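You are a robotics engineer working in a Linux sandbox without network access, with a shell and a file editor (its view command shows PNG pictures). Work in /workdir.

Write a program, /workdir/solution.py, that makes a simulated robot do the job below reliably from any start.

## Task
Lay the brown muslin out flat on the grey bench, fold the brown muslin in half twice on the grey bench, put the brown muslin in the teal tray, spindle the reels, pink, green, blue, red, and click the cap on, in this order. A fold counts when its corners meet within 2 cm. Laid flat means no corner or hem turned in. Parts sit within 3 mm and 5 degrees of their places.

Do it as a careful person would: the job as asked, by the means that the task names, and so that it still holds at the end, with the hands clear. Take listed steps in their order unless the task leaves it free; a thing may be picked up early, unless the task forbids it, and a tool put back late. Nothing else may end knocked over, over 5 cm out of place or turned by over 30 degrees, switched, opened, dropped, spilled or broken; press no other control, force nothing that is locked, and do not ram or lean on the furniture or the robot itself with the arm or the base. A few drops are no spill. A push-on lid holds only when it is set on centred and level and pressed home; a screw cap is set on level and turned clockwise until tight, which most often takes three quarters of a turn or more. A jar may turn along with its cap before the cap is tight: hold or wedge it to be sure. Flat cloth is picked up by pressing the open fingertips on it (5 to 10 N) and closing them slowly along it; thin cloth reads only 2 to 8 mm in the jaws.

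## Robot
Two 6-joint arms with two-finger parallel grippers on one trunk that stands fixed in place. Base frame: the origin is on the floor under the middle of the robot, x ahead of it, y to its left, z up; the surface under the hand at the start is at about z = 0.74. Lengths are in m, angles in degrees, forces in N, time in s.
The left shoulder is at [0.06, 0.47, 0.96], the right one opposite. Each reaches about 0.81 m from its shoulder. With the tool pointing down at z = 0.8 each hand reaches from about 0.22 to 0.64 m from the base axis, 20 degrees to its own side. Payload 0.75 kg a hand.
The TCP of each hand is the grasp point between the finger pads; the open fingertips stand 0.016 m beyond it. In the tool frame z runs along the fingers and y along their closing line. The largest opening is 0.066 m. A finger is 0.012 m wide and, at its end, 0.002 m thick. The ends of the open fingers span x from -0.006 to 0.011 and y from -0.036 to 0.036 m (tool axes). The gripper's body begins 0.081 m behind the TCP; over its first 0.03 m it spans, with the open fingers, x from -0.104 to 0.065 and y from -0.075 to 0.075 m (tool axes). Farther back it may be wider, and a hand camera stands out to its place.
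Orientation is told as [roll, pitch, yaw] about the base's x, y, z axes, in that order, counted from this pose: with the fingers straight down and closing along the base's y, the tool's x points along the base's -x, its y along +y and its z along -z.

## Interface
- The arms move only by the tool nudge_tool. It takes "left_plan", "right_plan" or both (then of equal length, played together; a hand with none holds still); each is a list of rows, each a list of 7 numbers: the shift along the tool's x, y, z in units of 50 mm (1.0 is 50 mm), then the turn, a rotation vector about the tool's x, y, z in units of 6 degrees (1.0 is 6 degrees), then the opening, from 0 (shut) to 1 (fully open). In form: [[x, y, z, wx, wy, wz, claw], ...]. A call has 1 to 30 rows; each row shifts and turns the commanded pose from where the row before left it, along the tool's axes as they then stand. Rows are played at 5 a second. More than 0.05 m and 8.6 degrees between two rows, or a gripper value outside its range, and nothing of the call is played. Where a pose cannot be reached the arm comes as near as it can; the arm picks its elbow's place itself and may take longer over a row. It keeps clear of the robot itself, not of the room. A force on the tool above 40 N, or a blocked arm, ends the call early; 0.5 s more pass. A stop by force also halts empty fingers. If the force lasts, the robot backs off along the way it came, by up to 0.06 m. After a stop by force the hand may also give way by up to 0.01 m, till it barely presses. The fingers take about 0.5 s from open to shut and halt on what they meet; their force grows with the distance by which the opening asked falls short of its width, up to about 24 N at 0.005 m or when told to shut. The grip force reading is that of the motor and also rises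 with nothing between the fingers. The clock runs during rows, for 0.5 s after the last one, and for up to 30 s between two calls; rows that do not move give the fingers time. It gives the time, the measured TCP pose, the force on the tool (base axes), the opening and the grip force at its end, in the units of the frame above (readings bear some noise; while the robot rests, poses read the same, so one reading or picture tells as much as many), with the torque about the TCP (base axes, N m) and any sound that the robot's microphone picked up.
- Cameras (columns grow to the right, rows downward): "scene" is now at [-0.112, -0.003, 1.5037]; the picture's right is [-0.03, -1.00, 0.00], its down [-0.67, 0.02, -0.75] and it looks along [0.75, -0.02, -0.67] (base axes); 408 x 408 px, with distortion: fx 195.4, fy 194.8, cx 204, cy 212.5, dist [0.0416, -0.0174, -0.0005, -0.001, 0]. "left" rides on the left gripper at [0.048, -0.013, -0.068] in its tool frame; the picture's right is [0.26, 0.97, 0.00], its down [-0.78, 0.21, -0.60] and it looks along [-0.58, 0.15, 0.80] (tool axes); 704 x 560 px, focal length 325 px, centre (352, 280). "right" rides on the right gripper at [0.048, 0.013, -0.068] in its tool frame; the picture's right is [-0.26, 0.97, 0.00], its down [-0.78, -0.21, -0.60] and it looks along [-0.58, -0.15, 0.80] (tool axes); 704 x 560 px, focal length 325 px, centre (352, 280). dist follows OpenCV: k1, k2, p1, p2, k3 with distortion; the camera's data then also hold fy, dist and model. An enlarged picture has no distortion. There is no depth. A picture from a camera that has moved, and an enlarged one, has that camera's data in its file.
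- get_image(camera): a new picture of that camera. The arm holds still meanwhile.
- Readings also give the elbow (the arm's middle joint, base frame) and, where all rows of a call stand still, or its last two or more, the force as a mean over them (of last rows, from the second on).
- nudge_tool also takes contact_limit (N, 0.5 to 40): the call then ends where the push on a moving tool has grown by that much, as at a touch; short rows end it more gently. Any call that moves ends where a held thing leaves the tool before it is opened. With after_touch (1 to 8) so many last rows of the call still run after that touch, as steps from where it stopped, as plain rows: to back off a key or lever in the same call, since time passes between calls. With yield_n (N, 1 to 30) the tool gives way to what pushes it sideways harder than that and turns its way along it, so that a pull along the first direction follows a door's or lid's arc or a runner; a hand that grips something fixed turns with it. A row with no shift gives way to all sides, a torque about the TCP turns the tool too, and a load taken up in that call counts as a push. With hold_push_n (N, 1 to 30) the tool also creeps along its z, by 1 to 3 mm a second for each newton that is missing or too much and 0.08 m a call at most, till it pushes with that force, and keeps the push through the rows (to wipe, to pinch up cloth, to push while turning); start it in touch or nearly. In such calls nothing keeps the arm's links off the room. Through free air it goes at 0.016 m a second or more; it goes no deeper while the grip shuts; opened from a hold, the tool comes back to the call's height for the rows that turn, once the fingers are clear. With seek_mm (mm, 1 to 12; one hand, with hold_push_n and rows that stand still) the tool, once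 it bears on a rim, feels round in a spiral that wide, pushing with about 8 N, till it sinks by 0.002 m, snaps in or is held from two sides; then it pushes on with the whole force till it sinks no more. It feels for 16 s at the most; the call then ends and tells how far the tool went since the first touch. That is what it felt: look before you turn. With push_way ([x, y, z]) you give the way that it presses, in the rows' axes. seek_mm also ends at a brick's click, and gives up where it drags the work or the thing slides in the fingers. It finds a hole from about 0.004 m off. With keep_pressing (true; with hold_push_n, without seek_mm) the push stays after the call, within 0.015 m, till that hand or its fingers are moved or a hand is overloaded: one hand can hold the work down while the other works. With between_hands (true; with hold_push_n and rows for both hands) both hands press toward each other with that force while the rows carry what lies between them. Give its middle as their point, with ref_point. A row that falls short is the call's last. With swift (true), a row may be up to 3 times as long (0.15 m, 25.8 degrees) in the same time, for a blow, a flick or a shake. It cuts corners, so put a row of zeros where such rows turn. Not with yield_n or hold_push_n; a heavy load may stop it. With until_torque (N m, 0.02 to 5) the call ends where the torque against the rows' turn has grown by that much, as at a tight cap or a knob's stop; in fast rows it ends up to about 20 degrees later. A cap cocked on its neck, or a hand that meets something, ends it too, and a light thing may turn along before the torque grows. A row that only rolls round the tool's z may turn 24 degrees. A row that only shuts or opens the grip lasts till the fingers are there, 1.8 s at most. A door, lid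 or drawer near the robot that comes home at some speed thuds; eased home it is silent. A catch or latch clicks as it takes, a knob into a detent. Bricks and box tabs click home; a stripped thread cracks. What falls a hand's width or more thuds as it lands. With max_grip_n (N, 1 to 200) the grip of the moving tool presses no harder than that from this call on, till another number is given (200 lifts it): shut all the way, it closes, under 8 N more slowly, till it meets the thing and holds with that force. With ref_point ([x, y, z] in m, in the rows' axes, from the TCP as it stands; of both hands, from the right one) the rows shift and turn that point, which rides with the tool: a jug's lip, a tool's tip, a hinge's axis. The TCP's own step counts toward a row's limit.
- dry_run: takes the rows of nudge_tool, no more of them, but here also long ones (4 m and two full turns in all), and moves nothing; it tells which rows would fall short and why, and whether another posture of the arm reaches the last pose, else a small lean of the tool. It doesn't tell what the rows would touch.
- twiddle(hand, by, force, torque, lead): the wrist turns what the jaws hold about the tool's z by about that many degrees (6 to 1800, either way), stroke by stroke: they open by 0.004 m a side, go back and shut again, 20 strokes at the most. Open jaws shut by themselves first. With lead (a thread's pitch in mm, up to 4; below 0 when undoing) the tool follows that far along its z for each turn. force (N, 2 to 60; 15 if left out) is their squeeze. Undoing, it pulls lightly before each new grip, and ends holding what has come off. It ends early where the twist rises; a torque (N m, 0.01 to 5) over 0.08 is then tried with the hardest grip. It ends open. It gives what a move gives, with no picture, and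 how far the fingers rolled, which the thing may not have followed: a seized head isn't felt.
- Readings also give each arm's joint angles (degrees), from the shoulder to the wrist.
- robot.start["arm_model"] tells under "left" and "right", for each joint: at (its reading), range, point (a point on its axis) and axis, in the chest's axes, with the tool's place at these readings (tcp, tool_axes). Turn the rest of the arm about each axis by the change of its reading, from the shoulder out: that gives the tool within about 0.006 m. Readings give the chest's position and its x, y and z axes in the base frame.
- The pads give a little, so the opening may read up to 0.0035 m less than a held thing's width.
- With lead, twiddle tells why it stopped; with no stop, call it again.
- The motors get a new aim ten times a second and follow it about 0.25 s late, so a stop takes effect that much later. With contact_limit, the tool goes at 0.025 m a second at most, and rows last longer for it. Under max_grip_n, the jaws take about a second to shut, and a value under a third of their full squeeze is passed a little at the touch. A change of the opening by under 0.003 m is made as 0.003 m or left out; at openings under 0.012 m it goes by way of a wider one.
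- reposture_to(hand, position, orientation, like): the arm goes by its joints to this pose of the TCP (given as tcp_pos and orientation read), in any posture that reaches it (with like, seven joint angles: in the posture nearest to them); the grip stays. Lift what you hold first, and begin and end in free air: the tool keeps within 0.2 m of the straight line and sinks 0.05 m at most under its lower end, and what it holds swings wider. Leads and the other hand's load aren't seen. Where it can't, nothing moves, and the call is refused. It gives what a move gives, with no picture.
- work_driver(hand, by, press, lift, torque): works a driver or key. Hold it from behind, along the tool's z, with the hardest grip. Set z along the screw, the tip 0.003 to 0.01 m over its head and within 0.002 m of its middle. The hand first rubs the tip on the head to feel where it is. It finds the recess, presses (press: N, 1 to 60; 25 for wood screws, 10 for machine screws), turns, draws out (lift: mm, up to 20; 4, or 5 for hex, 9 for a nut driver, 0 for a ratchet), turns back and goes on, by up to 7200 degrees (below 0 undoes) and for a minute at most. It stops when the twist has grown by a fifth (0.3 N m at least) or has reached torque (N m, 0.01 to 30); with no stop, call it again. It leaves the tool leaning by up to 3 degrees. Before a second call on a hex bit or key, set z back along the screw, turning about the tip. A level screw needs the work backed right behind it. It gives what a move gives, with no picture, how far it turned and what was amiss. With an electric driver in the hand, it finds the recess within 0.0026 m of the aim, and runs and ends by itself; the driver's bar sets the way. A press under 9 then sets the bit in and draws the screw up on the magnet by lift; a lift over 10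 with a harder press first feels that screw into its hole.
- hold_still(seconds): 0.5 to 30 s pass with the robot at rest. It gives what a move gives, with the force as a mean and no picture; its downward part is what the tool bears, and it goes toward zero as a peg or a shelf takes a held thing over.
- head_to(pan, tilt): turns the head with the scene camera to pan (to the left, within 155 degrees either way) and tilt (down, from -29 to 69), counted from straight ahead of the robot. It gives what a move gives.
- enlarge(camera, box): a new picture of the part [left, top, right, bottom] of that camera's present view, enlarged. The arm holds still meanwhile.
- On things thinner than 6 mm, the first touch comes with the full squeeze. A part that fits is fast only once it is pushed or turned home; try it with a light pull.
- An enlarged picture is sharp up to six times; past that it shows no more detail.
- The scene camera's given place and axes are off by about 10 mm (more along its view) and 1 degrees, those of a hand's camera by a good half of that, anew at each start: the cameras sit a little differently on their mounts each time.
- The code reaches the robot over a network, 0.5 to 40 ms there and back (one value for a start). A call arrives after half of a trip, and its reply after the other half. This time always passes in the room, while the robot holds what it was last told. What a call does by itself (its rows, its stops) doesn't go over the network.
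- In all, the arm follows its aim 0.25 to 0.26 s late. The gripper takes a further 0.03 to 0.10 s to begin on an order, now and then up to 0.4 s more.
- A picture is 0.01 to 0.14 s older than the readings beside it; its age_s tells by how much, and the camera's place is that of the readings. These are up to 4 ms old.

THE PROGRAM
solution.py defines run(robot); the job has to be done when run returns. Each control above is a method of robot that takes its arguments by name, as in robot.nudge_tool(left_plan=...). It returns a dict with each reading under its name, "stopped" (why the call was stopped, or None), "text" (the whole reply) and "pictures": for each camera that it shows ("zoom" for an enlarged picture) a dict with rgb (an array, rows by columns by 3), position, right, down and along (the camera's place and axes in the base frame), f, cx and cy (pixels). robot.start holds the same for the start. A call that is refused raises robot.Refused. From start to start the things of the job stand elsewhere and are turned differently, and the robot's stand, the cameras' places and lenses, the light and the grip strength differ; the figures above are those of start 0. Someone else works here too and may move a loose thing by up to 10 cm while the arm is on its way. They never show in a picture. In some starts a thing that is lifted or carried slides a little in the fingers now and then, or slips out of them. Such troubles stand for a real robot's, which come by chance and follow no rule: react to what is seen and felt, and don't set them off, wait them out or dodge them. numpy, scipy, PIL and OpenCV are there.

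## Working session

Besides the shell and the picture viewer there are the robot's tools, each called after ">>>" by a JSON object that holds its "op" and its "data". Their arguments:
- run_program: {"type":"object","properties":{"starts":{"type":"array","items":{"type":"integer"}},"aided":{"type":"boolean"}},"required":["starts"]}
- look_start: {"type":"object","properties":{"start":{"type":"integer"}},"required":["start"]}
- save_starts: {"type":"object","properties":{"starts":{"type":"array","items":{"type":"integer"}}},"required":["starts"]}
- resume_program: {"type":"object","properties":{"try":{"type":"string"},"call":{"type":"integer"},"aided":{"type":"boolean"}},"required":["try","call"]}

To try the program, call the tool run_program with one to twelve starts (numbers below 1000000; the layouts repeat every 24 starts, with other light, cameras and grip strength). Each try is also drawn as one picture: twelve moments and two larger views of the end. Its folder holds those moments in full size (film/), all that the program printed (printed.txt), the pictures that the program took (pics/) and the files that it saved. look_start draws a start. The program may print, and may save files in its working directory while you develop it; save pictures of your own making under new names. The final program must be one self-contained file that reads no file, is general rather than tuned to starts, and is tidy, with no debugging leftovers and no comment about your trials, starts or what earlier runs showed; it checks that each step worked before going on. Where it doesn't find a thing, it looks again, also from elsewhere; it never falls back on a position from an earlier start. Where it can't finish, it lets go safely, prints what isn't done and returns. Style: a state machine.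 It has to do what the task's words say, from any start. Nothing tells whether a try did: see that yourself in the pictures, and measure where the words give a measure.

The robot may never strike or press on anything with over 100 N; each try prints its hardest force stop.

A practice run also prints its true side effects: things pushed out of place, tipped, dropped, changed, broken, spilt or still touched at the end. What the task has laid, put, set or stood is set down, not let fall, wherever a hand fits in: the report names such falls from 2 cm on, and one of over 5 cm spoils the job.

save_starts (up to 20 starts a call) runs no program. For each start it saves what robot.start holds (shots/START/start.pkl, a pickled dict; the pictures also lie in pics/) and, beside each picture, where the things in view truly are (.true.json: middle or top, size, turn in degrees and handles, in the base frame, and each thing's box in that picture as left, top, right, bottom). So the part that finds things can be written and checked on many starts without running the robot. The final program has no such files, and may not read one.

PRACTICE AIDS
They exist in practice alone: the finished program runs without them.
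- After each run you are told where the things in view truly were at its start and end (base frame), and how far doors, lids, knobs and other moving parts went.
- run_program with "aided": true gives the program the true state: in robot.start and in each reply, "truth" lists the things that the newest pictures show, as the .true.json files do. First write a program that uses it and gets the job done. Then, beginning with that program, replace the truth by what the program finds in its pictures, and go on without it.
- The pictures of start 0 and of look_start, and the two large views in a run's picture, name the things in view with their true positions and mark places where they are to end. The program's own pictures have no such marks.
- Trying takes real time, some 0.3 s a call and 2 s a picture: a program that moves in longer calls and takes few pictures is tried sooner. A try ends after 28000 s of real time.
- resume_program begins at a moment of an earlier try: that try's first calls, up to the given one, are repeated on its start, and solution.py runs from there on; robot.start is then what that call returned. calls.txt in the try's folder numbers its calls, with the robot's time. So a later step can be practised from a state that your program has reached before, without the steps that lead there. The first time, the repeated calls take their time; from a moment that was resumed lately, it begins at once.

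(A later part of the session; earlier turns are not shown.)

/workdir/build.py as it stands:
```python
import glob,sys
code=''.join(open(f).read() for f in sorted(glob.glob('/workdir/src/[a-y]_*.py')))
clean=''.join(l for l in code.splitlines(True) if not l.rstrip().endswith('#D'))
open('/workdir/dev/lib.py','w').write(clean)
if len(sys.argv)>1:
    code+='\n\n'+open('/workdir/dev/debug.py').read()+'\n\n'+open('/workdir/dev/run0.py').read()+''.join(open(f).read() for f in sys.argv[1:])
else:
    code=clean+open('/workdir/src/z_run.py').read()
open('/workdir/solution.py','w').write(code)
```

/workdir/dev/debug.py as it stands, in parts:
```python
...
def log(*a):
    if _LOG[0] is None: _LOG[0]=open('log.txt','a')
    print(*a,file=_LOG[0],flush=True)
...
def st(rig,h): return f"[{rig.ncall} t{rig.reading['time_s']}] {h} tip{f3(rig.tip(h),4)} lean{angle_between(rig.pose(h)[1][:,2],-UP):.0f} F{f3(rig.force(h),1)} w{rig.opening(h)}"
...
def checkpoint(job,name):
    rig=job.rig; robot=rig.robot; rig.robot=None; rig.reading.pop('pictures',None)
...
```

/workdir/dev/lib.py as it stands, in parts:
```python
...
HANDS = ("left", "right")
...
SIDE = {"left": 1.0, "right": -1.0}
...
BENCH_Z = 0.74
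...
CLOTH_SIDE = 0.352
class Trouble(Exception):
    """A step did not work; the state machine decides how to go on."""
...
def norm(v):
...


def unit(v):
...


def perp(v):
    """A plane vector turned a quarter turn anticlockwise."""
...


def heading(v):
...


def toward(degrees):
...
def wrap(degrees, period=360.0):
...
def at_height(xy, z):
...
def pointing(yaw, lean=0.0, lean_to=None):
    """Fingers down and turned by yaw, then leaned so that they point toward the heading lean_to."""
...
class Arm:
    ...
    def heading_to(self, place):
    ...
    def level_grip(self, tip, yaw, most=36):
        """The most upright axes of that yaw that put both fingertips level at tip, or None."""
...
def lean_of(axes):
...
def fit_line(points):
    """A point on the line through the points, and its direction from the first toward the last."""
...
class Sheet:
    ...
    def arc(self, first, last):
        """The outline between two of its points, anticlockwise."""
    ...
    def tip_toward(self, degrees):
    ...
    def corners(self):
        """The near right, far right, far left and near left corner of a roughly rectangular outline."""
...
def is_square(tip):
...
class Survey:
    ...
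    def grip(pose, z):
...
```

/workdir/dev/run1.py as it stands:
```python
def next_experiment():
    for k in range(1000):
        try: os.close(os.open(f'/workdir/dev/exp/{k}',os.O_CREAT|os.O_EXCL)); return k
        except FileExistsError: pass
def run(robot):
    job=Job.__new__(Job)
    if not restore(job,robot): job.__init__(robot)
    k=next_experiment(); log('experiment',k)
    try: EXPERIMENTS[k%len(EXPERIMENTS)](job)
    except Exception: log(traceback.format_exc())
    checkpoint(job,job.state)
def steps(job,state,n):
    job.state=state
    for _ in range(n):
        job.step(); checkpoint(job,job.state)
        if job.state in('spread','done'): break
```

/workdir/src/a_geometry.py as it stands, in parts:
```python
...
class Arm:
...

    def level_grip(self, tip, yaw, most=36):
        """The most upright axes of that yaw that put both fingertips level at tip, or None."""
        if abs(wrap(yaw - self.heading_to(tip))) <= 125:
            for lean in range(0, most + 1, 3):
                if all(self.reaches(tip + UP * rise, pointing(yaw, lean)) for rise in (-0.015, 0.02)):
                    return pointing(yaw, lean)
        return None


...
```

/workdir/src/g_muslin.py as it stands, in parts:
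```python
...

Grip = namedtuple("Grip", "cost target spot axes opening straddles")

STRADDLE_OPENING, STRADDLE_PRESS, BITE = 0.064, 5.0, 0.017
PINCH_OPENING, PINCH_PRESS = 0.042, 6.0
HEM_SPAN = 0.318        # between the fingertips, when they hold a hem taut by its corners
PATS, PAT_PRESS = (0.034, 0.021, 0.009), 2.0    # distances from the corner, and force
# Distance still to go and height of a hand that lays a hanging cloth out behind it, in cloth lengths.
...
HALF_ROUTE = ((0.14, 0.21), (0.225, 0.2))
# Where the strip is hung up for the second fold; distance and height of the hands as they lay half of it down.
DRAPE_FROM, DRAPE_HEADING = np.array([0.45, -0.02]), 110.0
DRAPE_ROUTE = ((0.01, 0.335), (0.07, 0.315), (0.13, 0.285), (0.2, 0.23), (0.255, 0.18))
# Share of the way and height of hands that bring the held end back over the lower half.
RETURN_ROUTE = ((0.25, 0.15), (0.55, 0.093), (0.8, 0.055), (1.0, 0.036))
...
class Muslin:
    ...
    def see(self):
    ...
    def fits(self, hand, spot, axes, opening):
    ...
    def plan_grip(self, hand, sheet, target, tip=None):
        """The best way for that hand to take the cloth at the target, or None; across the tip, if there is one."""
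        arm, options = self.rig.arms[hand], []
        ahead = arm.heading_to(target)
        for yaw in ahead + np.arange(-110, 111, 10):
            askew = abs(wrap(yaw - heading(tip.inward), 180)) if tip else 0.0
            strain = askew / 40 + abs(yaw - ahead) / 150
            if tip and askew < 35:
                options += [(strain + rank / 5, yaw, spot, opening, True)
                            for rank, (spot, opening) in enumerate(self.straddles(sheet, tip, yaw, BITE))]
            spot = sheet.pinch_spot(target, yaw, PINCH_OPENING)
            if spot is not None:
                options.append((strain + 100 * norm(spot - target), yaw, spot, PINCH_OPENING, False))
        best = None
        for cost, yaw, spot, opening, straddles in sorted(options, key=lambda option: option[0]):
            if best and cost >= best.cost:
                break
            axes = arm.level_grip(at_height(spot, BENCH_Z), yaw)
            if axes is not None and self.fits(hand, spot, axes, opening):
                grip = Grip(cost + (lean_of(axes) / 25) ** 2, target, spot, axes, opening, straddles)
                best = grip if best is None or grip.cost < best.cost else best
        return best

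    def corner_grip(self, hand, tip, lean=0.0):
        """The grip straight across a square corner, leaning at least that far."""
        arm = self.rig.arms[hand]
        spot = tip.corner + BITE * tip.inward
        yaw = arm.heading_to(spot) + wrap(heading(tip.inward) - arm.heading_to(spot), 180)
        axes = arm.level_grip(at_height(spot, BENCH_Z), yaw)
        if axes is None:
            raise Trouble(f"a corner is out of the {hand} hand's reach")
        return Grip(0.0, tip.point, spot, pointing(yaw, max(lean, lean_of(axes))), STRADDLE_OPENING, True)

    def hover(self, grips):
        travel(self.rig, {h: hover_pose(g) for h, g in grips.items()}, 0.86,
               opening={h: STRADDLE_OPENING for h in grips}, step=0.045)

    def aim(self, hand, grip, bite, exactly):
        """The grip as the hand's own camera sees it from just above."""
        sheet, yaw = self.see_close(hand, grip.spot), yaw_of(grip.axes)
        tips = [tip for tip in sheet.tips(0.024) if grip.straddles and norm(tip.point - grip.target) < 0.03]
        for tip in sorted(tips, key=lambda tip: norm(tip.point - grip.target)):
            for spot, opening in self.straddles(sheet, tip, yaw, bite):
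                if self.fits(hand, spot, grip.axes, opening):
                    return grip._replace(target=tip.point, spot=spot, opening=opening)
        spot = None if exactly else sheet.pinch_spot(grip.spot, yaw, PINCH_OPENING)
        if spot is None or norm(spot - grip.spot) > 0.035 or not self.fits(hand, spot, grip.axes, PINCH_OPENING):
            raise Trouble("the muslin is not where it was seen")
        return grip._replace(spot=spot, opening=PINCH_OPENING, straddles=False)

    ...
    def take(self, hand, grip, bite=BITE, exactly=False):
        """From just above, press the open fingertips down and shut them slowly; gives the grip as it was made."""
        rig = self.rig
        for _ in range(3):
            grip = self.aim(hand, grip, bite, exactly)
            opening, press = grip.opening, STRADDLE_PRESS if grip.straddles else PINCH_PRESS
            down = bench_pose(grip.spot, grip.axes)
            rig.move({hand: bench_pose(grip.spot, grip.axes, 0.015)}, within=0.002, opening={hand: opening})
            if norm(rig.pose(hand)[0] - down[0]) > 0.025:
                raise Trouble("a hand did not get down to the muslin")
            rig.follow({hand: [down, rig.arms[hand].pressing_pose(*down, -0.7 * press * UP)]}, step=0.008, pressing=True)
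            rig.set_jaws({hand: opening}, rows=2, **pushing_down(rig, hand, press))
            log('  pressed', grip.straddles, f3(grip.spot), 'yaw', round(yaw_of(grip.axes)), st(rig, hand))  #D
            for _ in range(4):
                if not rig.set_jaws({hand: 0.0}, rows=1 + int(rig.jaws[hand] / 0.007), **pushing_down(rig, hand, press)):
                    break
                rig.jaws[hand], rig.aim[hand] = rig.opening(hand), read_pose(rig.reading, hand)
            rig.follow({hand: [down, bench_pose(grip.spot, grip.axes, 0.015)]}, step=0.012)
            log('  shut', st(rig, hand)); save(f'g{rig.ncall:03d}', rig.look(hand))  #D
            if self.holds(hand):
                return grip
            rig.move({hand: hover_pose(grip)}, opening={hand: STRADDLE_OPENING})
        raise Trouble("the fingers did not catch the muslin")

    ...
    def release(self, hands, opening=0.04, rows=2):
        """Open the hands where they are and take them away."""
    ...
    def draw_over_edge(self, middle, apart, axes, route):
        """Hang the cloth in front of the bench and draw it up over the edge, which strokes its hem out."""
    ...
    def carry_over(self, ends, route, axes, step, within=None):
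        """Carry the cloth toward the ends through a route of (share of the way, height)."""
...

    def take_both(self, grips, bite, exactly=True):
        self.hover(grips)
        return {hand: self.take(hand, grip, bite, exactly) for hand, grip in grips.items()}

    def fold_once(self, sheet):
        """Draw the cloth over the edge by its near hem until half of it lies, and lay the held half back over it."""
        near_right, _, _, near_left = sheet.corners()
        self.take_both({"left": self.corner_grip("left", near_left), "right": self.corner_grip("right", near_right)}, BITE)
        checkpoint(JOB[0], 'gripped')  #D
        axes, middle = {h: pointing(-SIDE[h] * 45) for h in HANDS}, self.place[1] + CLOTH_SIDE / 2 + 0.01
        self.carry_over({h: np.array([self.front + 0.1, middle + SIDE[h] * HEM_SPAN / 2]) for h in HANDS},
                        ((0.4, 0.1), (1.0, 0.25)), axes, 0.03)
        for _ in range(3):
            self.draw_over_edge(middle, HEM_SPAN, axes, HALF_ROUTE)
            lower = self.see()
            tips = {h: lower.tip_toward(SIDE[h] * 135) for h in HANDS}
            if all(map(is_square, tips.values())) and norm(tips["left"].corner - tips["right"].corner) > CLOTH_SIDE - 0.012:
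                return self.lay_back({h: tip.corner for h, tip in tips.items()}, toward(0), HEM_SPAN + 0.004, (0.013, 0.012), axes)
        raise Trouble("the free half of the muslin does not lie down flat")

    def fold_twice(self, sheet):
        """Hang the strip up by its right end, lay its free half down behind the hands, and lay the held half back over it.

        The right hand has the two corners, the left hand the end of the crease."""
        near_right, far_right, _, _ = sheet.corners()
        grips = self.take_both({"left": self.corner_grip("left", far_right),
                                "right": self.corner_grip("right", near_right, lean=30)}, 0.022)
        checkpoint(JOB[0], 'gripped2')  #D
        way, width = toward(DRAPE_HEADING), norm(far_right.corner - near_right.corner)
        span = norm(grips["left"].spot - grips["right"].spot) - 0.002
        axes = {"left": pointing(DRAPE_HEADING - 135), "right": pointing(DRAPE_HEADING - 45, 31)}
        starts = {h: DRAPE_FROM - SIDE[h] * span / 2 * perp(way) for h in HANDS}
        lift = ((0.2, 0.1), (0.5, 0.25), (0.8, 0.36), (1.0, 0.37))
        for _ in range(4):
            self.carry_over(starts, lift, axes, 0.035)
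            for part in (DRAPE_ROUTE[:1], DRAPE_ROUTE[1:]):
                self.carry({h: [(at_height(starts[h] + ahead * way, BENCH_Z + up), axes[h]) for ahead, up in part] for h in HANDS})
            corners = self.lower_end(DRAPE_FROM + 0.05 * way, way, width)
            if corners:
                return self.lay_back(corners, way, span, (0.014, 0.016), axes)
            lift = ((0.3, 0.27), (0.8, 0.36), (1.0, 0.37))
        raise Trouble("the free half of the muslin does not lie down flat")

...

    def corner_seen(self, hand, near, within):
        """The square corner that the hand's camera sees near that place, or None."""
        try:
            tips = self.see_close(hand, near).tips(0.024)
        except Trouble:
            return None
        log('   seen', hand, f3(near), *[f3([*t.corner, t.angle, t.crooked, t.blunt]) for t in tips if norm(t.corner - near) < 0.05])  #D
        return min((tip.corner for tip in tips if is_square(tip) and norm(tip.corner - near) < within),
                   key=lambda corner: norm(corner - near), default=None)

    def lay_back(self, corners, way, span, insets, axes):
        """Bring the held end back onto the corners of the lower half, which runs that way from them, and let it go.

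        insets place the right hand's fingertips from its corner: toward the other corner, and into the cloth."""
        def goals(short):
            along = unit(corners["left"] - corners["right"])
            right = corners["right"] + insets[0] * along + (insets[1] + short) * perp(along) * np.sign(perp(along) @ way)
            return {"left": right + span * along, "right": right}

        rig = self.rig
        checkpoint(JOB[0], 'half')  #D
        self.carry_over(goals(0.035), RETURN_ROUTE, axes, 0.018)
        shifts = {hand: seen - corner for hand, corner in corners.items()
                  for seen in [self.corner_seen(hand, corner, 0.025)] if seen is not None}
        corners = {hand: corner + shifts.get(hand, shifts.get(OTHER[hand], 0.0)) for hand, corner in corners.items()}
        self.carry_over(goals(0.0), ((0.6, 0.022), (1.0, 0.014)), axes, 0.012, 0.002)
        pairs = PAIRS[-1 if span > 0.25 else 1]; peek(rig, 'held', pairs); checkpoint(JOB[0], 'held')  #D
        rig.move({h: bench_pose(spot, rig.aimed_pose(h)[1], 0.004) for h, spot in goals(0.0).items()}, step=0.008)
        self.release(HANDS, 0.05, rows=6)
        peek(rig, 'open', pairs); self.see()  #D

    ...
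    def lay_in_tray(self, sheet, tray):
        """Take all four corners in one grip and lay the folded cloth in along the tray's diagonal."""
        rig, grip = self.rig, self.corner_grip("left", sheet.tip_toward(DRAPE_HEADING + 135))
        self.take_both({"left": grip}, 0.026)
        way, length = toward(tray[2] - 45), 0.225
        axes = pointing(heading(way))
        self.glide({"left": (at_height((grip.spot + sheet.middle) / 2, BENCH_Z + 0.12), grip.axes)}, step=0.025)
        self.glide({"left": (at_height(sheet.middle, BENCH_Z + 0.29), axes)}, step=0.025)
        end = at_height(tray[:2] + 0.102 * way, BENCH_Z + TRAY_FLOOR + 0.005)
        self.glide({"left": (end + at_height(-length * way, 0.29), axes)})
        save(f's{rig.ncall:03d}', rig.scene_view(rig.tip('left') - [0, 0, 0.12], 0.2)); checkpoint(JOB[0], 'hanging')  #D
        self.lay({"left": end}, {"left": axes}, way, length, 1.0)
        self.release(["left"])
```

View /workdir/view/a.png

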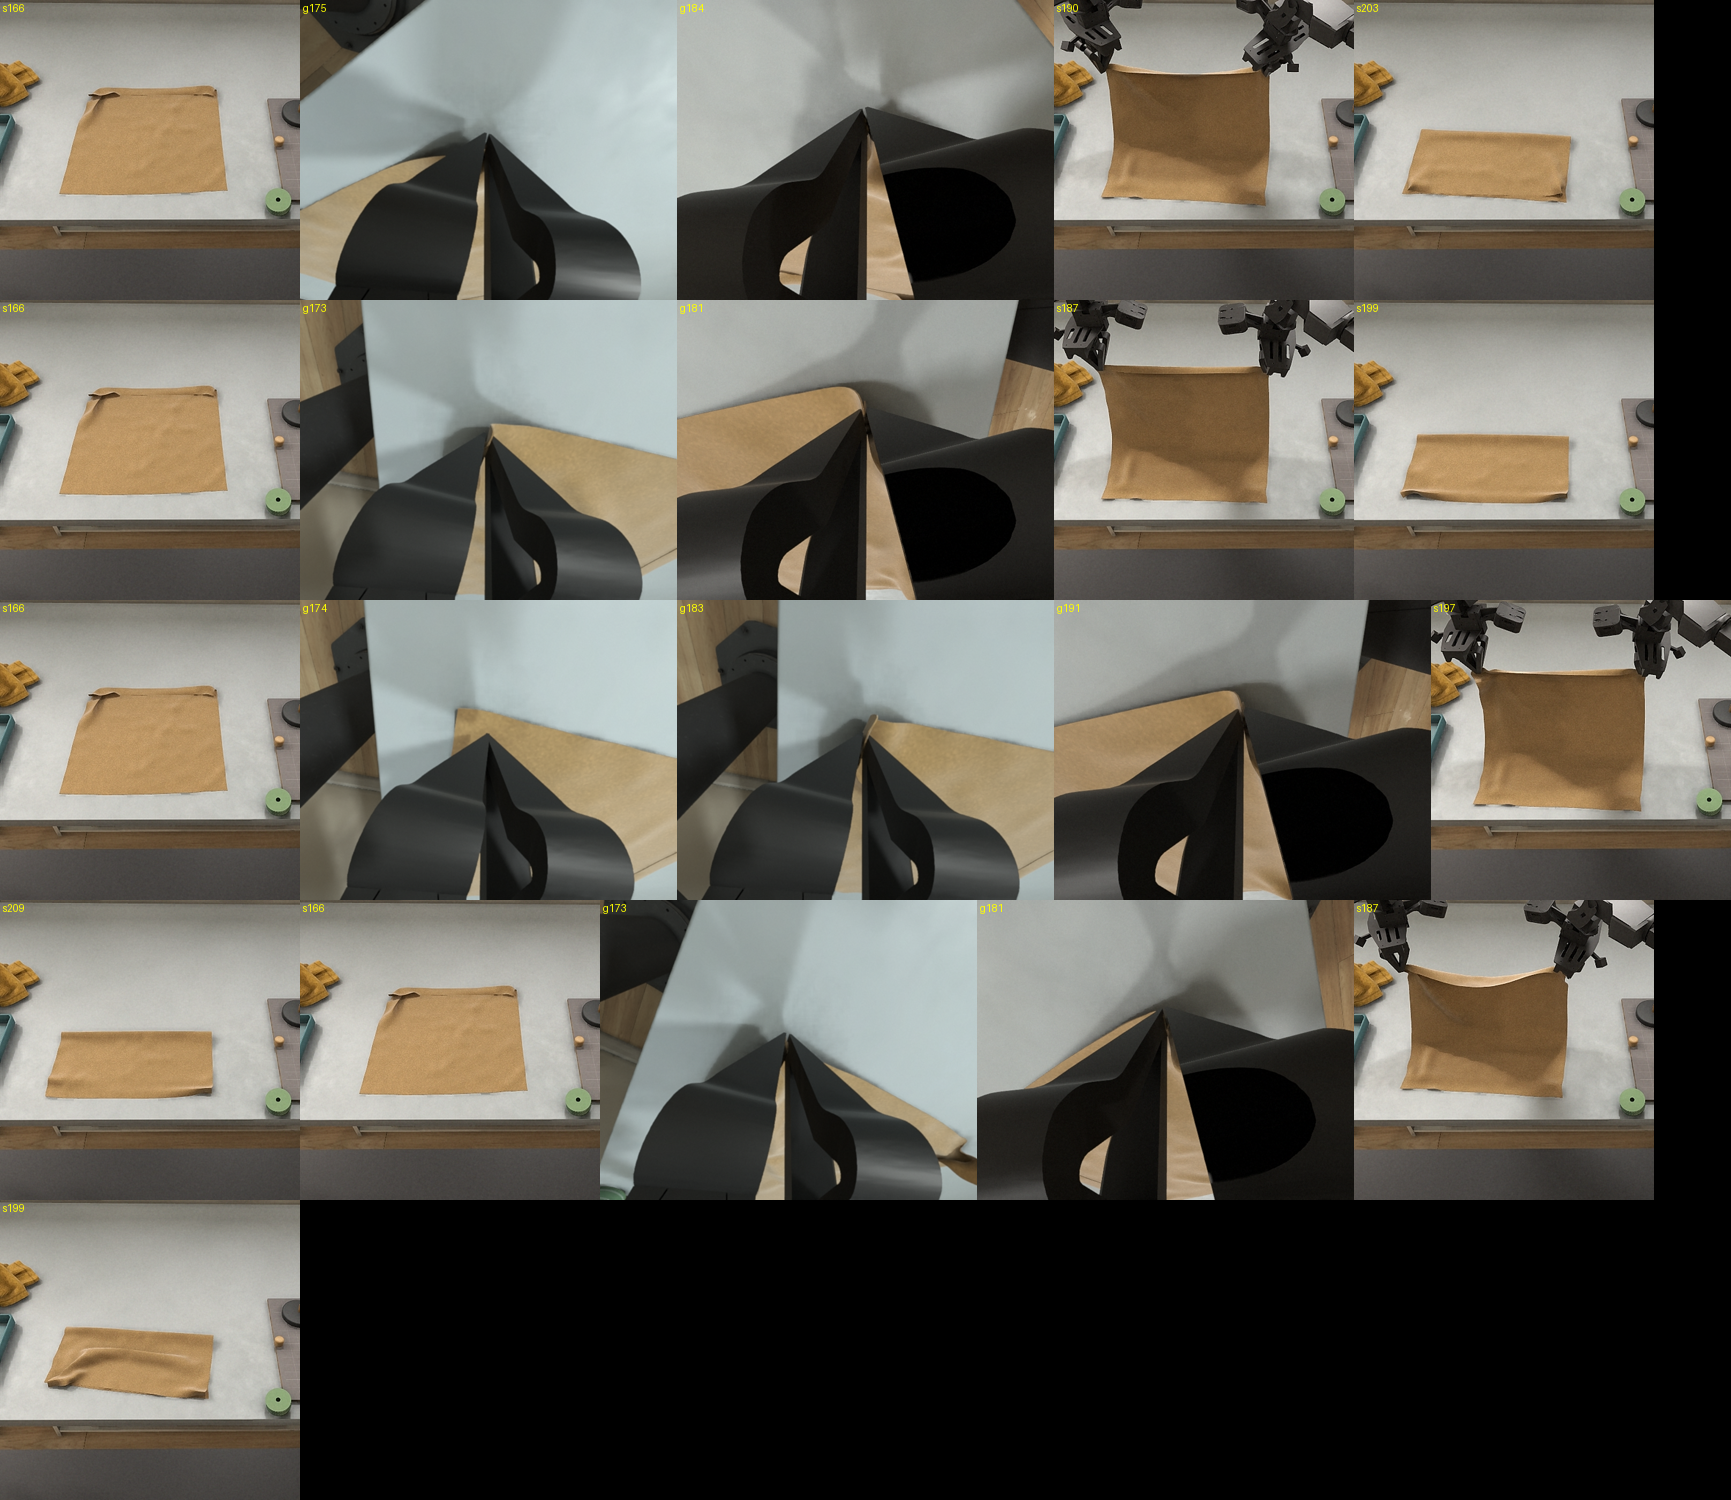

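```bash
cd /workdir && sed -n '/def lay_by_hem/,/# -- folding/p' dev/g_flip.py.txt > /tmp/old_lay.txt && python - <<'E'
p='src/g_muslin.py'; s=open(p).read()
s=s.replace('''Grip = namedtuple("Grip", "cost target spot axes opening straddles")
''','''# The open fingers stand on both sides of a tip ("across"), both on the cloth ("on"), or astride a hem by its corner ("hem").
Grip = namedtuple("Grip", "cost target spot axes opening kind")
''')
s=s.replace('''HEM_SPAN = 0.318        # between the fingertips, when they hold a hem taut by its corners
''','''HEM_BITE, HEM_INSET = 0.013, 0.012      # a grip on a hem lies that far inside it, and that far from its end
HEM_SPAN = 0.329        # between the fingertips, when they hold a hem taut
UNCURL = 0.014          # let go, a hem comes to lie that far beyond the fingertips
''')
s=s.replace("yaw, spot, opening, True)","yaw, spot, opening, \"across\")").replace("yaw, spot, PINCH_OPENING, False))","yaw, spot, PINCH_OPENING, \"on\"))")
s=s.replace("for cost, yaw, spot, opening, straddles in sorted","for cost, yaw, spot, opening, kind in sorted").replace("target, spot, axes, opening, straddles)","target, spot, axes, opening, kind)")
a=s.index("    def corner_grip(self"); b=s.index("    def hover(self")
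s=s[:a]+'''    def corner_grip(self, hand, tip):
        """The grip straight across a square corner."""
        arm = self.rig.arms[hand]
        spot = tip.corner + BITE * tip.inward
        yaw = arm.heading_to(spot) + wrap(heading(tip.inward) - arm.heading_to(spot), 180)
        axes = arm.level_grip(at_height(spot, BENCH_Z), yaw)
        if axes is None:
            raise Trouble(f"a corner is out of the {hand} hand's reach")
        return Grip(0.0, tip.point, spot, axes, STRADDLE_OPENING, "across")

    def hem_grip(self, hand, tip, along, inset=HEM_INSET, yaw=None):
        """The grip on the hem that runs along from a square corner, or None; its ridge does not shorten the hem."""
        spot = tip.corner + inset * along + HEM_BITE * perp(along) * np.sign(perp(along) @ tip.inward)
        axes = self.rig.arms[hand].level_grip(at_height(spot, BENCH_Z), heading(along) if yaw is None else yaw)
        if axes is None or not self.fits(hand, spot, axes, PINCH_OPENING):
            return None
        return Grip((lean_of(axes) / 25) ** 2, tip.corner, spot, axes, PINCH_OPENING, "hem")

    def hem_grips(self, tips):
        along = unit(tips["right"].corner - tips["left"].corner)
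        return {hand: self.hem_grip(hand, tips[hand], SIDE[hand] * along) for hand in HANDS}

'''+s[b:]
s=s.replace('''        tips = [tip for tip in sheet.tips(0.024) if grip.straddles and norm(tip.point - grip.target) < 0.03]
''','''        if grip.kind == "hem":
            tip = min(sheet.tips(0.032), key=lambda tip: norm(tip.corner - grip.target), default=None)
            if tip is None or norm(tip.corner - grip.target) > 0.03:
                raise Trouble("the corner is not where it was seen")
            return grip._replace(target=tip.corner, spot=grip.spot + tip.corner - grip.target)
        tips = [tip for tip in sheet.tips(0.024) if grip.kind == "across" and norm(tip.point - grip.target) < 0.03]
''')
s=s.replace("opening=PINCH_OPENING, straddles=False)","opening=PINCH_OPENING, kind=\"on\")")
s=s.replace("STRADDLE_PRESS if grip.straddles else","STRADDLE_PRESS if grip.kind == \"across\" else").replace("log('  pressed', grip.straddles,","log('  pressed', grip.kind,")
a=s.index("    def fold_once"); b=s.index("        starts = {h: DRAPE_FROM")
s=s[:a]+'''    def fold_once(self, sheet):
        """Draw the cloth over the edge by its near hem until half of it lies, and lay the held half back over it."""
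        near_right, _, _, near_left = sheet.corners()
        self.take_both(self.hem_grips({"left": near_left, "right": near_right}))
        checkpoint(JOB[0], 'gripped')  #D
        axes, middle = {h: pointing(-SIDE[h] * 90) for h in HANDS}, self.place[1] + CLOTH_SIDE / 2 + 0.01
        self.carry_over({h: np.array([self.front + 0.1, middle + SIDE[h] * HEM_SPAN / 2]) for h in HANDS},
                        ((0.4, 0.1), (1.0, 0.25)), axes, 0.03)
        for _ in range(3):
            self.draw_over_edge(middle, HEM_SPAN, axes, HALF_ROUTE)
            lower = self.see()
            tips = {h: lower.tip_toward(SIDE[h] * 135) for h in HANDS}
            width = norm(tips["left"].corner - tips["right"].corner)
            if all(map(is_square, tips.values())) and width > CLOTH_SIDE - 0.014:
                return self.lay_back({h: tip.corner for h, tip in tips.items()}, toward(0), HEM_SPAN, (width - HEM_SPAN) / 2, axes)
        raise Trouble("the free half of the muslin does not lie down flat")

    def fold_twice(self, sheet):
        """Hang the strip up by its right end, lay its free half down behind the hands, and lay the held half back over it.

        The right hand has the two corners, the left hand the end of the crease."""
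        near_right, far_right, _, _ = sheet.corners()
        way, along = toward(DRAPE_HEADING), unit(far_right.corner - near_right.corner)
        grips = {"left": self.corner_grip("left", far_right),
                 "right": self.hem_grip("right", near_right, along, STACK_INSET, heading(along) + RY)}
        if RY == 0: grips["right"] = grips["right"]._replace(axes=pointing(heading(along), 36))  #D
        grips = self.take_both(grips)
        checkpoint(JOB[0], 'gripped2')  #D
        width, span = norm(far_right.corner - near_right.corner), norm(grips["left"].spot - grips["right"].spot) - 0.002
        axes = {"left": pointing(DRAPE_HEADING - 135), "right": pointing(DRAPE_HEADING - 90 + RY, 36 * (RY == 0))}
'''+s[b:]
s=s.replace("return self.lay_back(corners, way, span, (0.014, 0.016), axes)","return self.lay_back(corners, way, span, STACK_INSET - 0.004, axes)")
s=s.replace("UNCURL = 0.014 ","STACK_INSET = 0.016; RY = 180\nUNCURL = 0.014 ")
s=s.replace('''    def take_both(self, grips, bite, exactly=True):
        self.hover(grips)
''','''    def take_both(self, grips, bite=BITE, exactly=True):
        if not all(grips.values()):
            raise Trouble("a corner is out of reach")
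        self.hover(grips)
''')
s=s.replace("def lay_back(self, corners, way, span, insets, axes):","def lay_back(self, corners, way, span, inset, axes):")
s=s.replace("        insets place the right hand's fingertips from its corner: toward the other corner, and into the cloth.","        The right hand's fingertips come down that inset from its corner, toward the other one.")
s=s.replace("insets[0] * along + (insets[1] + short)","inset * along + (UNCURL + short)")
s=s.replace("self.release(HANDS, 0.05, rows=6)","self.release(HANDS, 0.04, rows=6)")
open(p,'w').write(s)
E
cat > dev/t27.py <<'E'
exec(open('/workdir/dev/t6.py').read()); exec(open('/workdir/dev/run1.py').read())
def a(job,ry):
    global RY; RY=ry
    steps(job,'fold_twice',2)
EXPERIMENTS=[lambda j:a(j,180),lambda j:a(j,0)]
E
rm -f dev/exp/*; python build.py dev/t27.py; tail -2 runs/079*/ck.txt
```

```text
193 held 311.8 0.343 0.3103 0.7688 0.3411 -0.0172 0.7674
199 fold_twice 321.4 0.3106 0.4941 1.0368 0.3525 -0.4204 1.0185
```

>>> {"op": "resume_program", "data": {"try": "079_start14", "call": 199, "aided": true}}

```text
start 14: the program ran to its end; ended at 386 s after 49 calls; force stops 0; side effects: ck tray was pushed out of place; picture: runs/082_start14/film.png
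truly, at the start (base frame, m): brown muslin middle [0.536, 0.073, 0.763], its own corners [[0.502, 0.062, 0.741], [0.557, -0.037, 0.756], [0.5, 0.121, 0.789], [0.489, 0.205, 0.746]], 18% lying open; grey bench top [0.68, 0.035, 0.74], turned -90.0 degrees; tray top [0.434, 0.324, 0.745], turned -90.0 degrees; pink lace reel middle [0.422, -0.282, 0.76], turned -176.0 degrees; green lace reel middle [0.311, -0.159, 0.756], turned -144.0 degrees; blue lace reel middle [0.392, -0.385, 0.756], turned -86.0 degrees; red lace reel middle [0.314, -0.298, 0.758], turned -81.0 degrees; wooden end cap middle [0.47, -0.183, 0.757], turned -60.0 degrees; small project board middle [0.47, -0.27, 0.744], turned -90.0 degrees; reel spindle middle [0.56, -0.245, 0.805], turned -90.0 degrees; teal tray middle [0.434, 0.324, 0.755], turned -90.0 degrees
truly, at the end (base frame, m): brown muslin middle [0.428, 0.142, 0.746], its own corners [[0.401, 0.02, 0.741], [0.395, 0.022, 0.741], [0.393, 0.042, 0.741], [0.448, 0.044, 0.741]], 28% lying open; grey bench top [0.68, 0.035, 0.74], turned -90.0 degrees; tray top [0.418, 0.573, 0.745], turned -89.0 degrees; pink lace reel middle [0.422, -0.282, 0.76], turned -176.0 degrees; green lace reel middle [0.311, -0.159, 0.756], turned -144.0 degrees; blue lace reel middle [0.392, -0.385, 0.756], turned -86.0 degrees; red lace reel middle [0.314, -0.298, 0.758], turned -81.0 degrees; wooden end cap middle [0.47, -0.183, 0.757], turned -60.0 degrees; small project board middle [0.47, -0.27, 0.744], turned -90.0 degrees; reel spindle middle [0.56, -0.245, 0.805], turned -90.0 degrees; yellow t-shirt middle [0.643, 0.549, 0.772], its own corners (two of the hem, then the upper outer ends) [[0.564, 0.545, 0.741], [0.636, 0.553, 0.741], [0.692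, 0.451, 0.741], [0.588, 0.626, 0.741]], the middle of its top edge [0.727, 0.527, 0.745], 20% lying open; teal tray middle [0.418, 0.573, 0.755], turned -89.0 degrees
```

>>> {"op": "resume_program", "data": {"try": "079_start14", "call": 199, "aided": true}}

```text
start 14: the program ran to its end; ended at 414 s after 63 calls; force stops 0; side effects: ck tray was pushed out of place; picture: runs/083_start14/film.png
truly, at the start (base frame, m): brown muslin middle [0.536, 0.073, 0.763], its own corners [[0.502, 0.062, 0.741], [0.557, -0.037, 0.756], [0.5, 0.121, 0.789], [0.489, 0.205, 0.746]], 18% lying open; grey bench top [0.68, 0.035, 0.74], turned -90.0 degrees; tray top [0.434, 0.324, 0.745], turned -90.0 degrees; pink lace reel middle [0.422, -0.282, 0.76], turned -176.0 degrees; green lace reel middle [0.311, -0.159, 0.756], turned -144.0 degrees; blue lace reel middle [0.392, -0.385, 0.756], turned -86.0 degrees; red lace reel middle [0.314, -0.298, 0.758], turned -81.0 degrees; wooden end cap middle [0.47, -0.183, 0.757], turned -60.0 degrees; small project board middle [0.47, -0.27, 0.744], turned -90.0 degrees; reel spindle middle [0.56, -0.245, 0.805], turned -90.0 degrees; teal tray middle [0.434, 0.324, 0.755], turned -90.0 degrees
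truly, at the end (base frame, m): brown muslin middle [0.375, 0.579, 0.763], its own corners [[0.489, 0.481, 0.75], [0.51, 0.478, 0.75], [0.384, 0.595, 0.746], [0.367, 0.559, 0.746]], 21% lying open; grey bench top [0.68, 0.035, 0.74], turned -90.0 degrees; tray top [0.418, 0.573, 0.745], turned -89.0 degrees; pink lace reel middle [0.422, -0.282, 0.76], turned -176.0 degrees; green lace reel middle [0.311, -0.159, 0.756], turned -144.0 degrees; blue lace reel middle [0.392, -0.385, 0.756], turned -86.0 degrees; red lace reel middle [0.314, -0.298, 0.758], turned -81.0 degrees; wooden end cap middle [0.47, -0.183, 0.757], turned -60.0 degrees; teal tray middle [0.418, 0.573, 0.755], turned -89.0 degrees; small project board middle [0.47, -0.27, 0.744], turned -90.0 degrees; reel spindle middle [0.56, -0.245, 0.805], turned -90.0 degrees; yellow t-shirt middle [0.643, 0.549, 0.772], its own corners (two of the hem, then the upper outer ends) [[0.564, 0.545, 0.741], [0.636, 0.553, 0.741], [0.692, 0.451, 0.741], [0.588, 0.626, 0.741]], the middle of its top edge [0.727, 0.527, 0.745], 20% lying open
```

```bash
cd /workdir && C=5 H=300 ./shown 2 '[sght][0-9r]*'
```

```text
14:40:50
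runs/082_start14/
     true [[0.33, -0.026, 0.741], [0.332, -0.023, 0.742], [0.329, 0.317, 0.745], [0.342, 0.322, 0.742]] open 0.49 top 0.756
  pressed across [0.484, -0.027] yaw -47 [210 t336.6] left tip[0.4857, -0.0259, 0.7433] lean18 F[4.6, -5.7, 8.6] w0.0641
  shut [212 t341.3] left tip[0.488, -0.0251, 0.7653] lean18 F[6.4, -7.1, -1.8] w0.0016
  pressed hem [0.352, -0.025] yaw 177 [221 t348.0] right tip[0.3566, -0.0317, 0.7445] lean1 F[-0.4, 0.3, 10.4] w0.042
  shut [223 t352.6] right tip[0.3553, -0.0371, 0.754] lean2 F[0.3, 1.5, -9.0] w0.0018
  lower [0.515, 0.077, 127.993, 0.002, 0.002] [0.378, 0.014] [0.151, 0.165, -0.084]
     true [[0.288, 0.188, 0.911], [0.287, 0.188, 0.911], [0.374, 0.03, 0.743], [0.437, 0.023, 0.741]]
  lower [0.547, 0.117, 106.746, 0.002, 0.005] [0.402, 0.019] [0.175, 0.165, -0.242]
     true [[0.287, 0.189, 0.909], [0.286, 0.19, 0.91], [0.382, 0.045, 0.742], [0.438, 0.042, 0.741]]
   seen left [0.547, 0.117] [0.524, 0.1, 96.985, 0.002, 0.0] [0.519, 0.136, 164.544, 0.002, 0.002] [0.553, 0.165, 96.989, 0.006, 0.001]
   seen right [0.402, 0.019] [0.382, 0.043, 77.966, 0.003, 0.003] [0.431, 0.056, 73.619, 0.004, 0.0]
   held [3.0, -10.0, 21.0] [2.0, -10.0, 21.0] [53.0, -2.0, 0.0] low [0.387, 0.042] [0.387, 0.042] [0.387, 0.042] top 0.784
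   REACH right -9.9 [0.392, -0.05, 0.958]
TROUBLE fold_twice a hand did not get to its goal (fell short)
   REACH right -11.0 [0.386, -0.048, 0.96]
Traceback (most recent call last):
  File "solution.py", line 1562, in step
    self.state = getattr(self, state)()
                 ~~~~~~~~~~~~~~~~~~~~^^
  File "solution.py", line 1616, in fold_twice
    self.muslin.fold_twice(self.muslin.see())
    ~~~~~~~~~~~~~~~~~~~~~~^^^^^^^^^^^^^^^^^^^
  File "solution.py", line 1466, in fold_twice
    return self.lay_back(corners, way, span, STACK_INSET - 0.004, axes)
           ~~~~~~~~~~~~~^^^^^^^^^^^^^^^^^^^^^^^^^^^^^^^^^^^^^^^^^^^^^^^
  File "solution.py", line 1512, in lay_back
    self.release(HANDS, 0.04, rows=6)
    ~~~~~~~~~~~~^^^^^^^^^^^^^^^^^^^^^
  File "solution.py", line 1309, in release
    park(rig)
    ~~~~^^^^^
  File "solution.py", line 1054, in park
    travel(rig, {h: PARKED[h] for h in away}, 0.93, step=0.045)
    ~~~~~~^^^^^^^^^^^^^^^^^^^^^^^^^^^^^^^^^^^^^^^^^^^^^^^^^^^^^
  File "solution.py", line 1048, in travel
    raise Trouble(f"a hand did not get to its goal ({stopped or 'fell short'})")
<run_path>.Trouble: a hand did not get to its goal (fell short)

During handling of the above exception, another exception occurred:

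Traceback (most recent call last):
  File "<string>", line 9, in run
  File "solution.py", line 1717, in <lambda>
    EXPERIMENTS=[lambda j:a(j,180),lambda j:a(j,0)]
                          ~^^^^^^^
  File "solution.py", line 1716, in a
    steps(job,'fold_twice',2)
    ~~~~~^^^^^^^^^^^^^^^^^^^^
  File "<string>", line 15, in steps
  File "solution.py", line 1566, in step
    self.recover()
    ~~~~~~~~~~~~^^
  File "solution.py", line 1571, in recover
    park(self.rig)
    ~~~~^^^^^^^^^^
  File "solution.py", line 1054, in park
    travel(rig, {h: PARKED[h] for h in away}, 0.93, step=0.045)
    ~~~~~~^^^^^^^^^^^^^^^^^^^^^^^^^^^^^^^^^^^^^^^^^^^^^^^^^^^^^
  File "solution.py", line 1048, in travel
    raise Trouble(f"a hand did not get to its goal ({stopped or 'fell short'})")
<run_path>.Trouble: a hand did not get to its goal (fell short)

runs/083_start14/
     true [[0.33, -0.026, 0.741], [0.332, -0.023, 0.742], [0.329, 0.317, 0.745], [0.342, 0.322, 0.742]] open 0.49 top 0.756
  pressed across [0.485, -0.026] yaw -47 [209 t331.9] left tip[0.4831, -0.0254, 0.7433] lean17 F[-1.7, 0.6, 9.1] w0.0641
  shut [211 t336.6] left tip[0.4866, -0.0265, 0.766] lean18 F[5.4, -6.6, -2.3] w0.0016
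  pressed hem [0.356, -0.025] yaw -3 [218 t341.7] right tip[0.3551, -0.025, 0.7464] lean35 F[2.0, 2.1, 10.0] w0.042
  shut [220 t354.8] right tip[0.3562, -0.0251, 0.7689] lean36 F[1.6, 3.8, -1.9] w0.0021
  lower [0.544, 0.065, 91.993, 0.001, 0.003] [0.373, -0.002] [0.183, 0.165, -0.023]
     true [[0.296, 0.196, 0.912], [0.283, 0.187, 0.913], [0.362, 0.027, 0.741], [0.42, 0.016, 0.741]]
   seen left [0.544, 0.065] [0.513, 0.094, 170.657, 0.003, 0.013]
   seen right [0.373, -0.002] [0.368, 0.016, 78.899, 0.004, 0.002] [0.408, 0.032, 87.063, 0.003, 0.002]
   held [-5.0, 13.0, 14.0] [-18.0, 6.0, 19.0] [60.0, 3.0, 0.0] low [0.379, -0.002] [0.379, -0.002] [0.379, -0.002] top 0.778
   open [-7.0, -1.0, 1.0] [-19.0, -9.0, 3.0] [61.0, 3.0, 0.0] low [0.379, -0.002] [0.379, -0.002] [0.379, -0.002] top 0.77
     true [[0.372, -0.003, 0.742], [0.36, -0.011, 0.744], [0.379, -0.002, 0.741], [0.44, 0.001, 0.741]] open 0.29 top 0.77
     true [[0.372, -0.003, 0.742], [0.36, -0.011, 0.744], [0.379, -0.002, 0.741], [0.44, 0.001, 0.741]] open 0.29 top 0.77
  pressed across [0.362, 0.012] yaw -109 [249 t389.0] left tip[0.362, 0.0125, 0.7434] lean0 F[-0.5, -0.5, 9.2] w0.0634
  shut [251 t394.0] left tip[0.3623, 0.0142, 0.7634] lean0 F[0.7, -0.7, -2.3] w0.0025
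in tray [[0.49, 0.482, 0.75], [0.511, 0.479, 0.75], [0.384, 0.596, 0.746], [0.367, 0.56, 0.746]]
```

View /workdir/view/a.png

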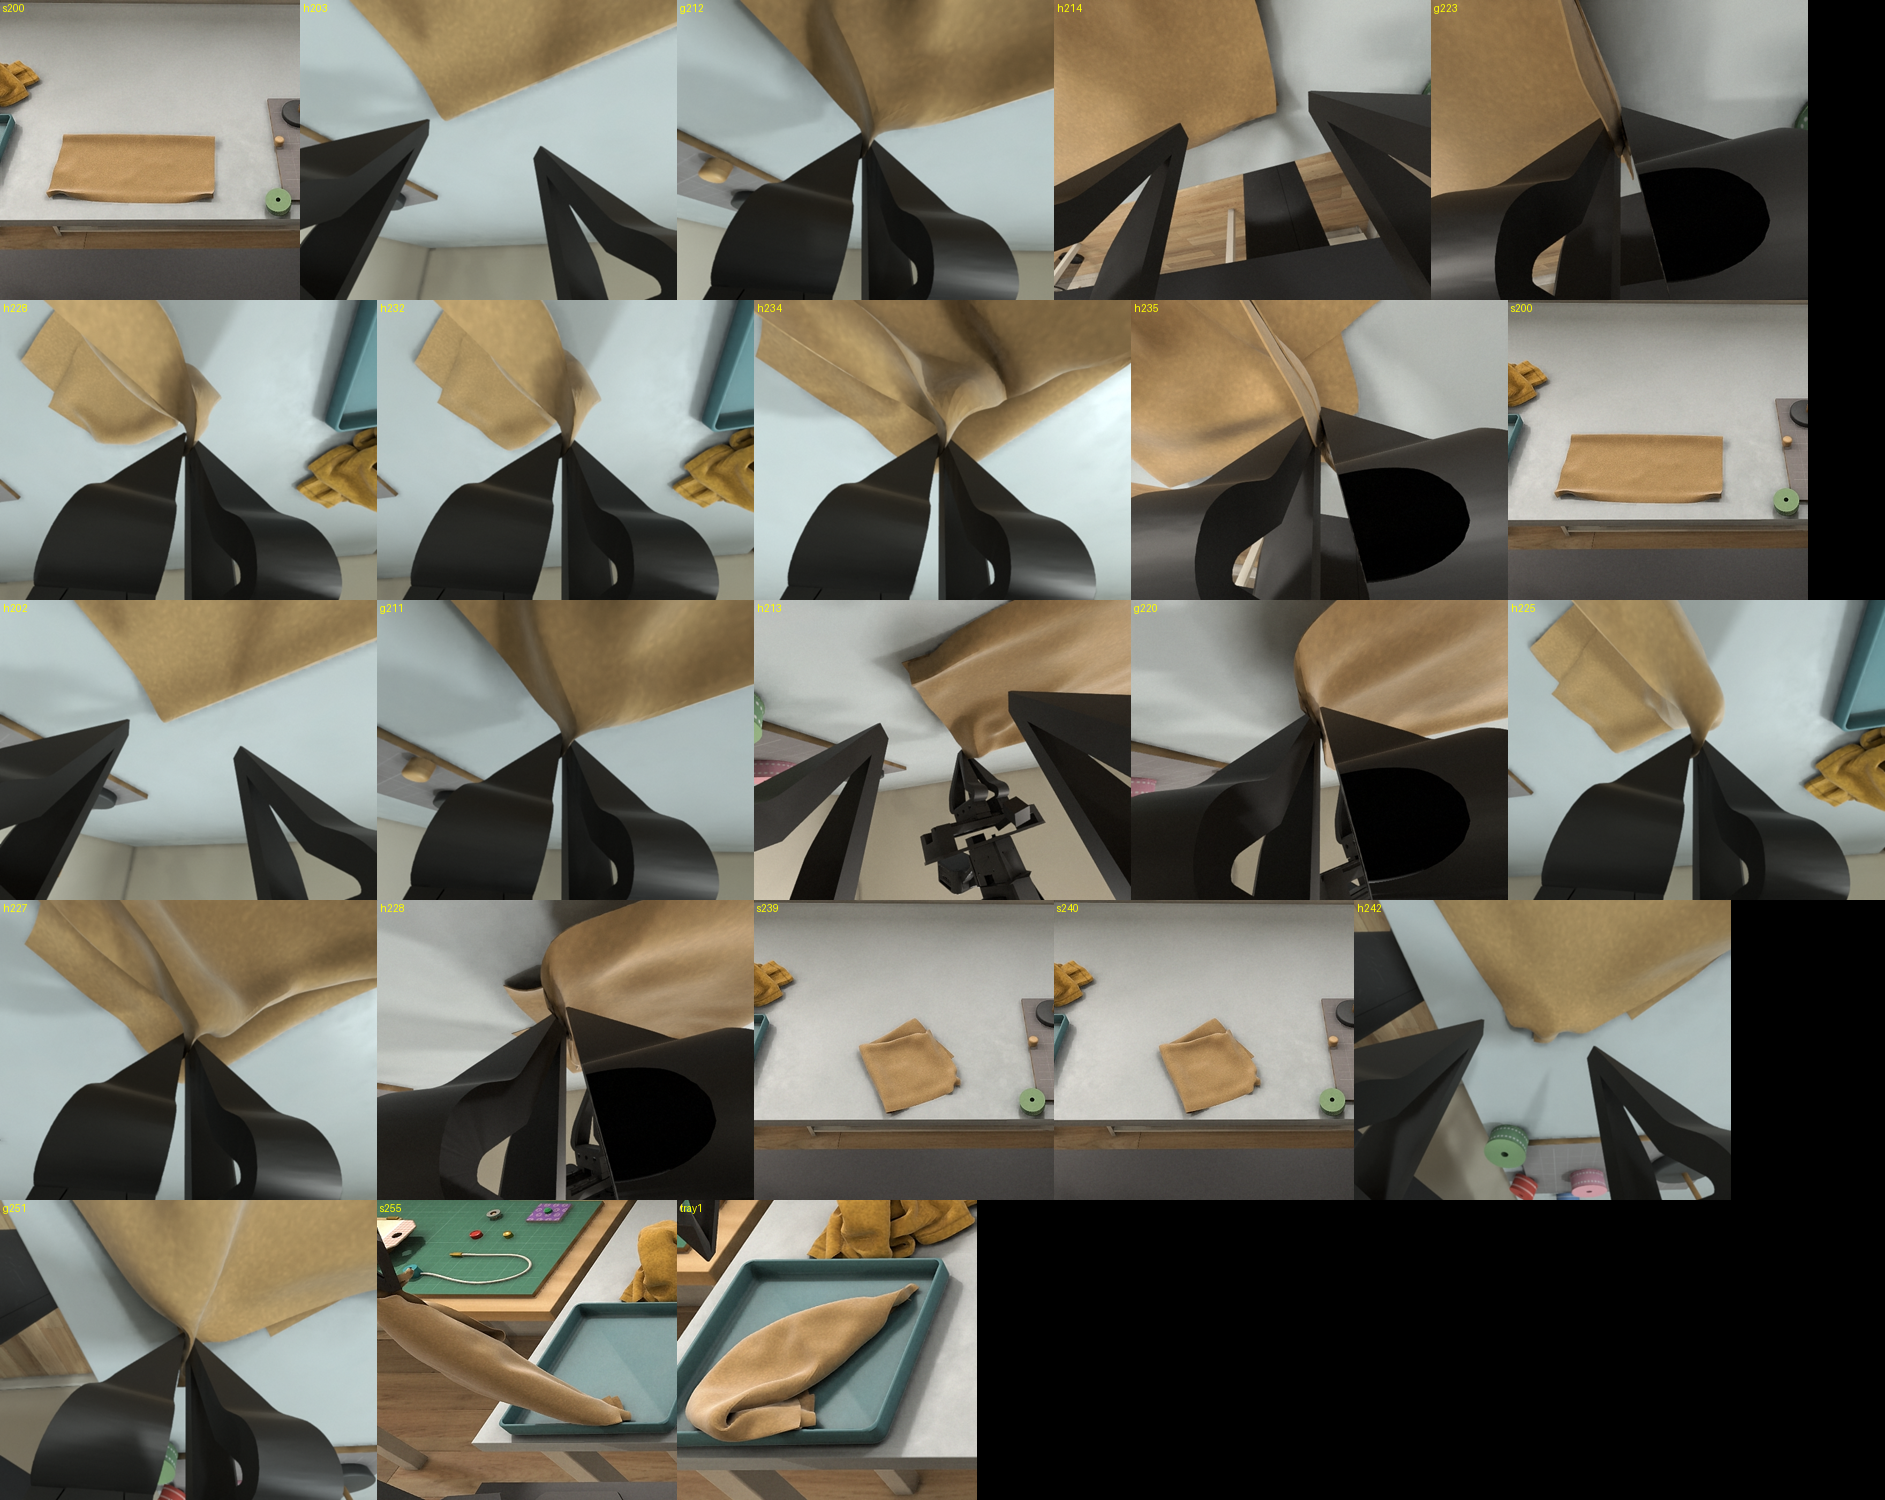

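```bash
cd /workdir && cp src/g_muslin.py dev/g_drape2.py.txt && python - <<'E'
p='src/g_muslin.py'; s=open(p).read()
a=s.index("    def fold_twice"); b=s.index("    def corner_seen")
s=s[:a]+'''    def fold_twice(self, sheet):
        """Lift the strip's right end and lay it over onto the left end, which stays on the bench.

        The right hand has the two corners, the left hand the end of the crease."""
        near_right, far_right, _, _ = sheet.corners()
        along, width = unit(far_right.corner - near_right.corner), norm(far_right.corner - near_right.corner)
        grips = self.take_both({"left": self.hem_grip("left", far_right, -along, yaw=heading(along)),
                                "right": self.hem_grip("right", near_right, along, STACK_INSET, lean=STACK_LEAN)})
        checkpoint(JOB[0], 'gripped2')  #D
        span, axes = norm(grips["left"].spot - grips["right"].spot), {"left": pointing(0), "right": pointing(0, STACK_LEAN)}
        lifted = np.array([self.front + 0.05, max(self.right + 0.015, -0.085)])
        self.carry_over({"left": lifted + (span, 0.0), "right": lifted}, ((0.4, 0.08), (1.0, 0.19)), axes, 0.025, 0.004)
        lower = self.see()
        near = lower.tip_toward(135)
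        if not is_square(near):
            raise Trouble("the strip's left end does not lie flat")
        end = lower.arc(near.index - round(0.6 * width / lower.STEP), near.index - 10)
        corners = {"left": near.corner - width * fit_line(end)[1], "right": near.corner}
        log('  lower', corners, st(self.rig, 'left'), st(self.rig, 'right'))  #D
        self.lay_back(corners, toward(-90), span, (STACK_INSET - 0.003, FLIP_UNCURL), axes)

'''+s[b:]
s=s.replace("inset=HEM_INSET, yaw=None):","inset=HEM_INSET, yaw=None, lean=0.0):")
s=s.replace("heading(along) if yaw is None else yaw)","heading(along) if yaw is None else yaw, lean)")
s=s.replace("STACK_INSET = 0.016; RY = 180\n","STACK_INSET, STACK_LEAN, FLIP_UNCURL = 0.016, 36.0, 0.008\n")
s=s.replace("def lay_back(self, corners, way, span, inset, axes):","def lay_back(self, corners, way, span, insets, axes):")
s=s.replace("inset * along + (UNCURL + short)","insets[0] * along + (insets[1] + short)")
s=s.replace("HEM_SPAN, (width - HEM_SPAN) / 2, axes)","HEM_SPAN, ((width - HEM_SPAN) / 2, UNCURL), axes)")
s=s.replace("        The right hand's fingertips come down that inset from its corner, toward the other one.","        insets place the right hand's fingertips from its corner: toward the other corner, and into the cloth.")
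s=s.replace("for h in HANDS}, self.place[1] + CLOTH_SIDE / 2 + 0.01","for h in HANDS}, STRIP_MIDDLE")
a=s.index("# Where the strip is hung up"); b=s.index("# Share of the way and height of hands that bring")
s=s[:a]+"STRIP_MIDDLE = 0.21     # the first fold is made here, so that both hands reach the strip's right end\n"+s[b:]
s=s.replace("sheet.tip_toward(DRAPE_HEADING + 135)","sheet.tip_toward(135)")
open(p,'w').write(s)
p='src/a_geometry.py'; s=open(p).read()
s=s.replace("def level_grip(self, tip, yaw, most=36):","def level_grip(self, tip, yaw, least=0.0):").replace("for lean in range(0, most + 1, 3):\n                if all","for lean in np.arange(least, 40, 3):\n                if all")
open(p,'w').write(s)
E
grep -n "level_grip" src/*.py | cut -c1-150; cat > dev/t27.py <<'E'
exec(open('/workdir/dev/t6.py').read()); exec(open('/workdir/dev/run1.py').read())
EXPERIMENTS=[lambda job:steps(job,'fold_once',2)]
E
rm -f dev/exp/*; python build.py dev/t27.py
```

```text
src/a_geometry.py:262:    def level_grip(self, tip, yaw, least=0.0):
src/g_muslin.py:105:            axes = arm.level_grip(at_height(spot, BENCH_Z), yaw)
src/g_muslin.py:116:        axes = arm.level_grip(at_height(spot, BENCH_Z), yaw)
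src/g_muslin.py:124:        axes = self.rig.arms[hand].level_grip(at_height(spot, BENCH_Z), heading(along) if yaw is None else yaw, lean)
```

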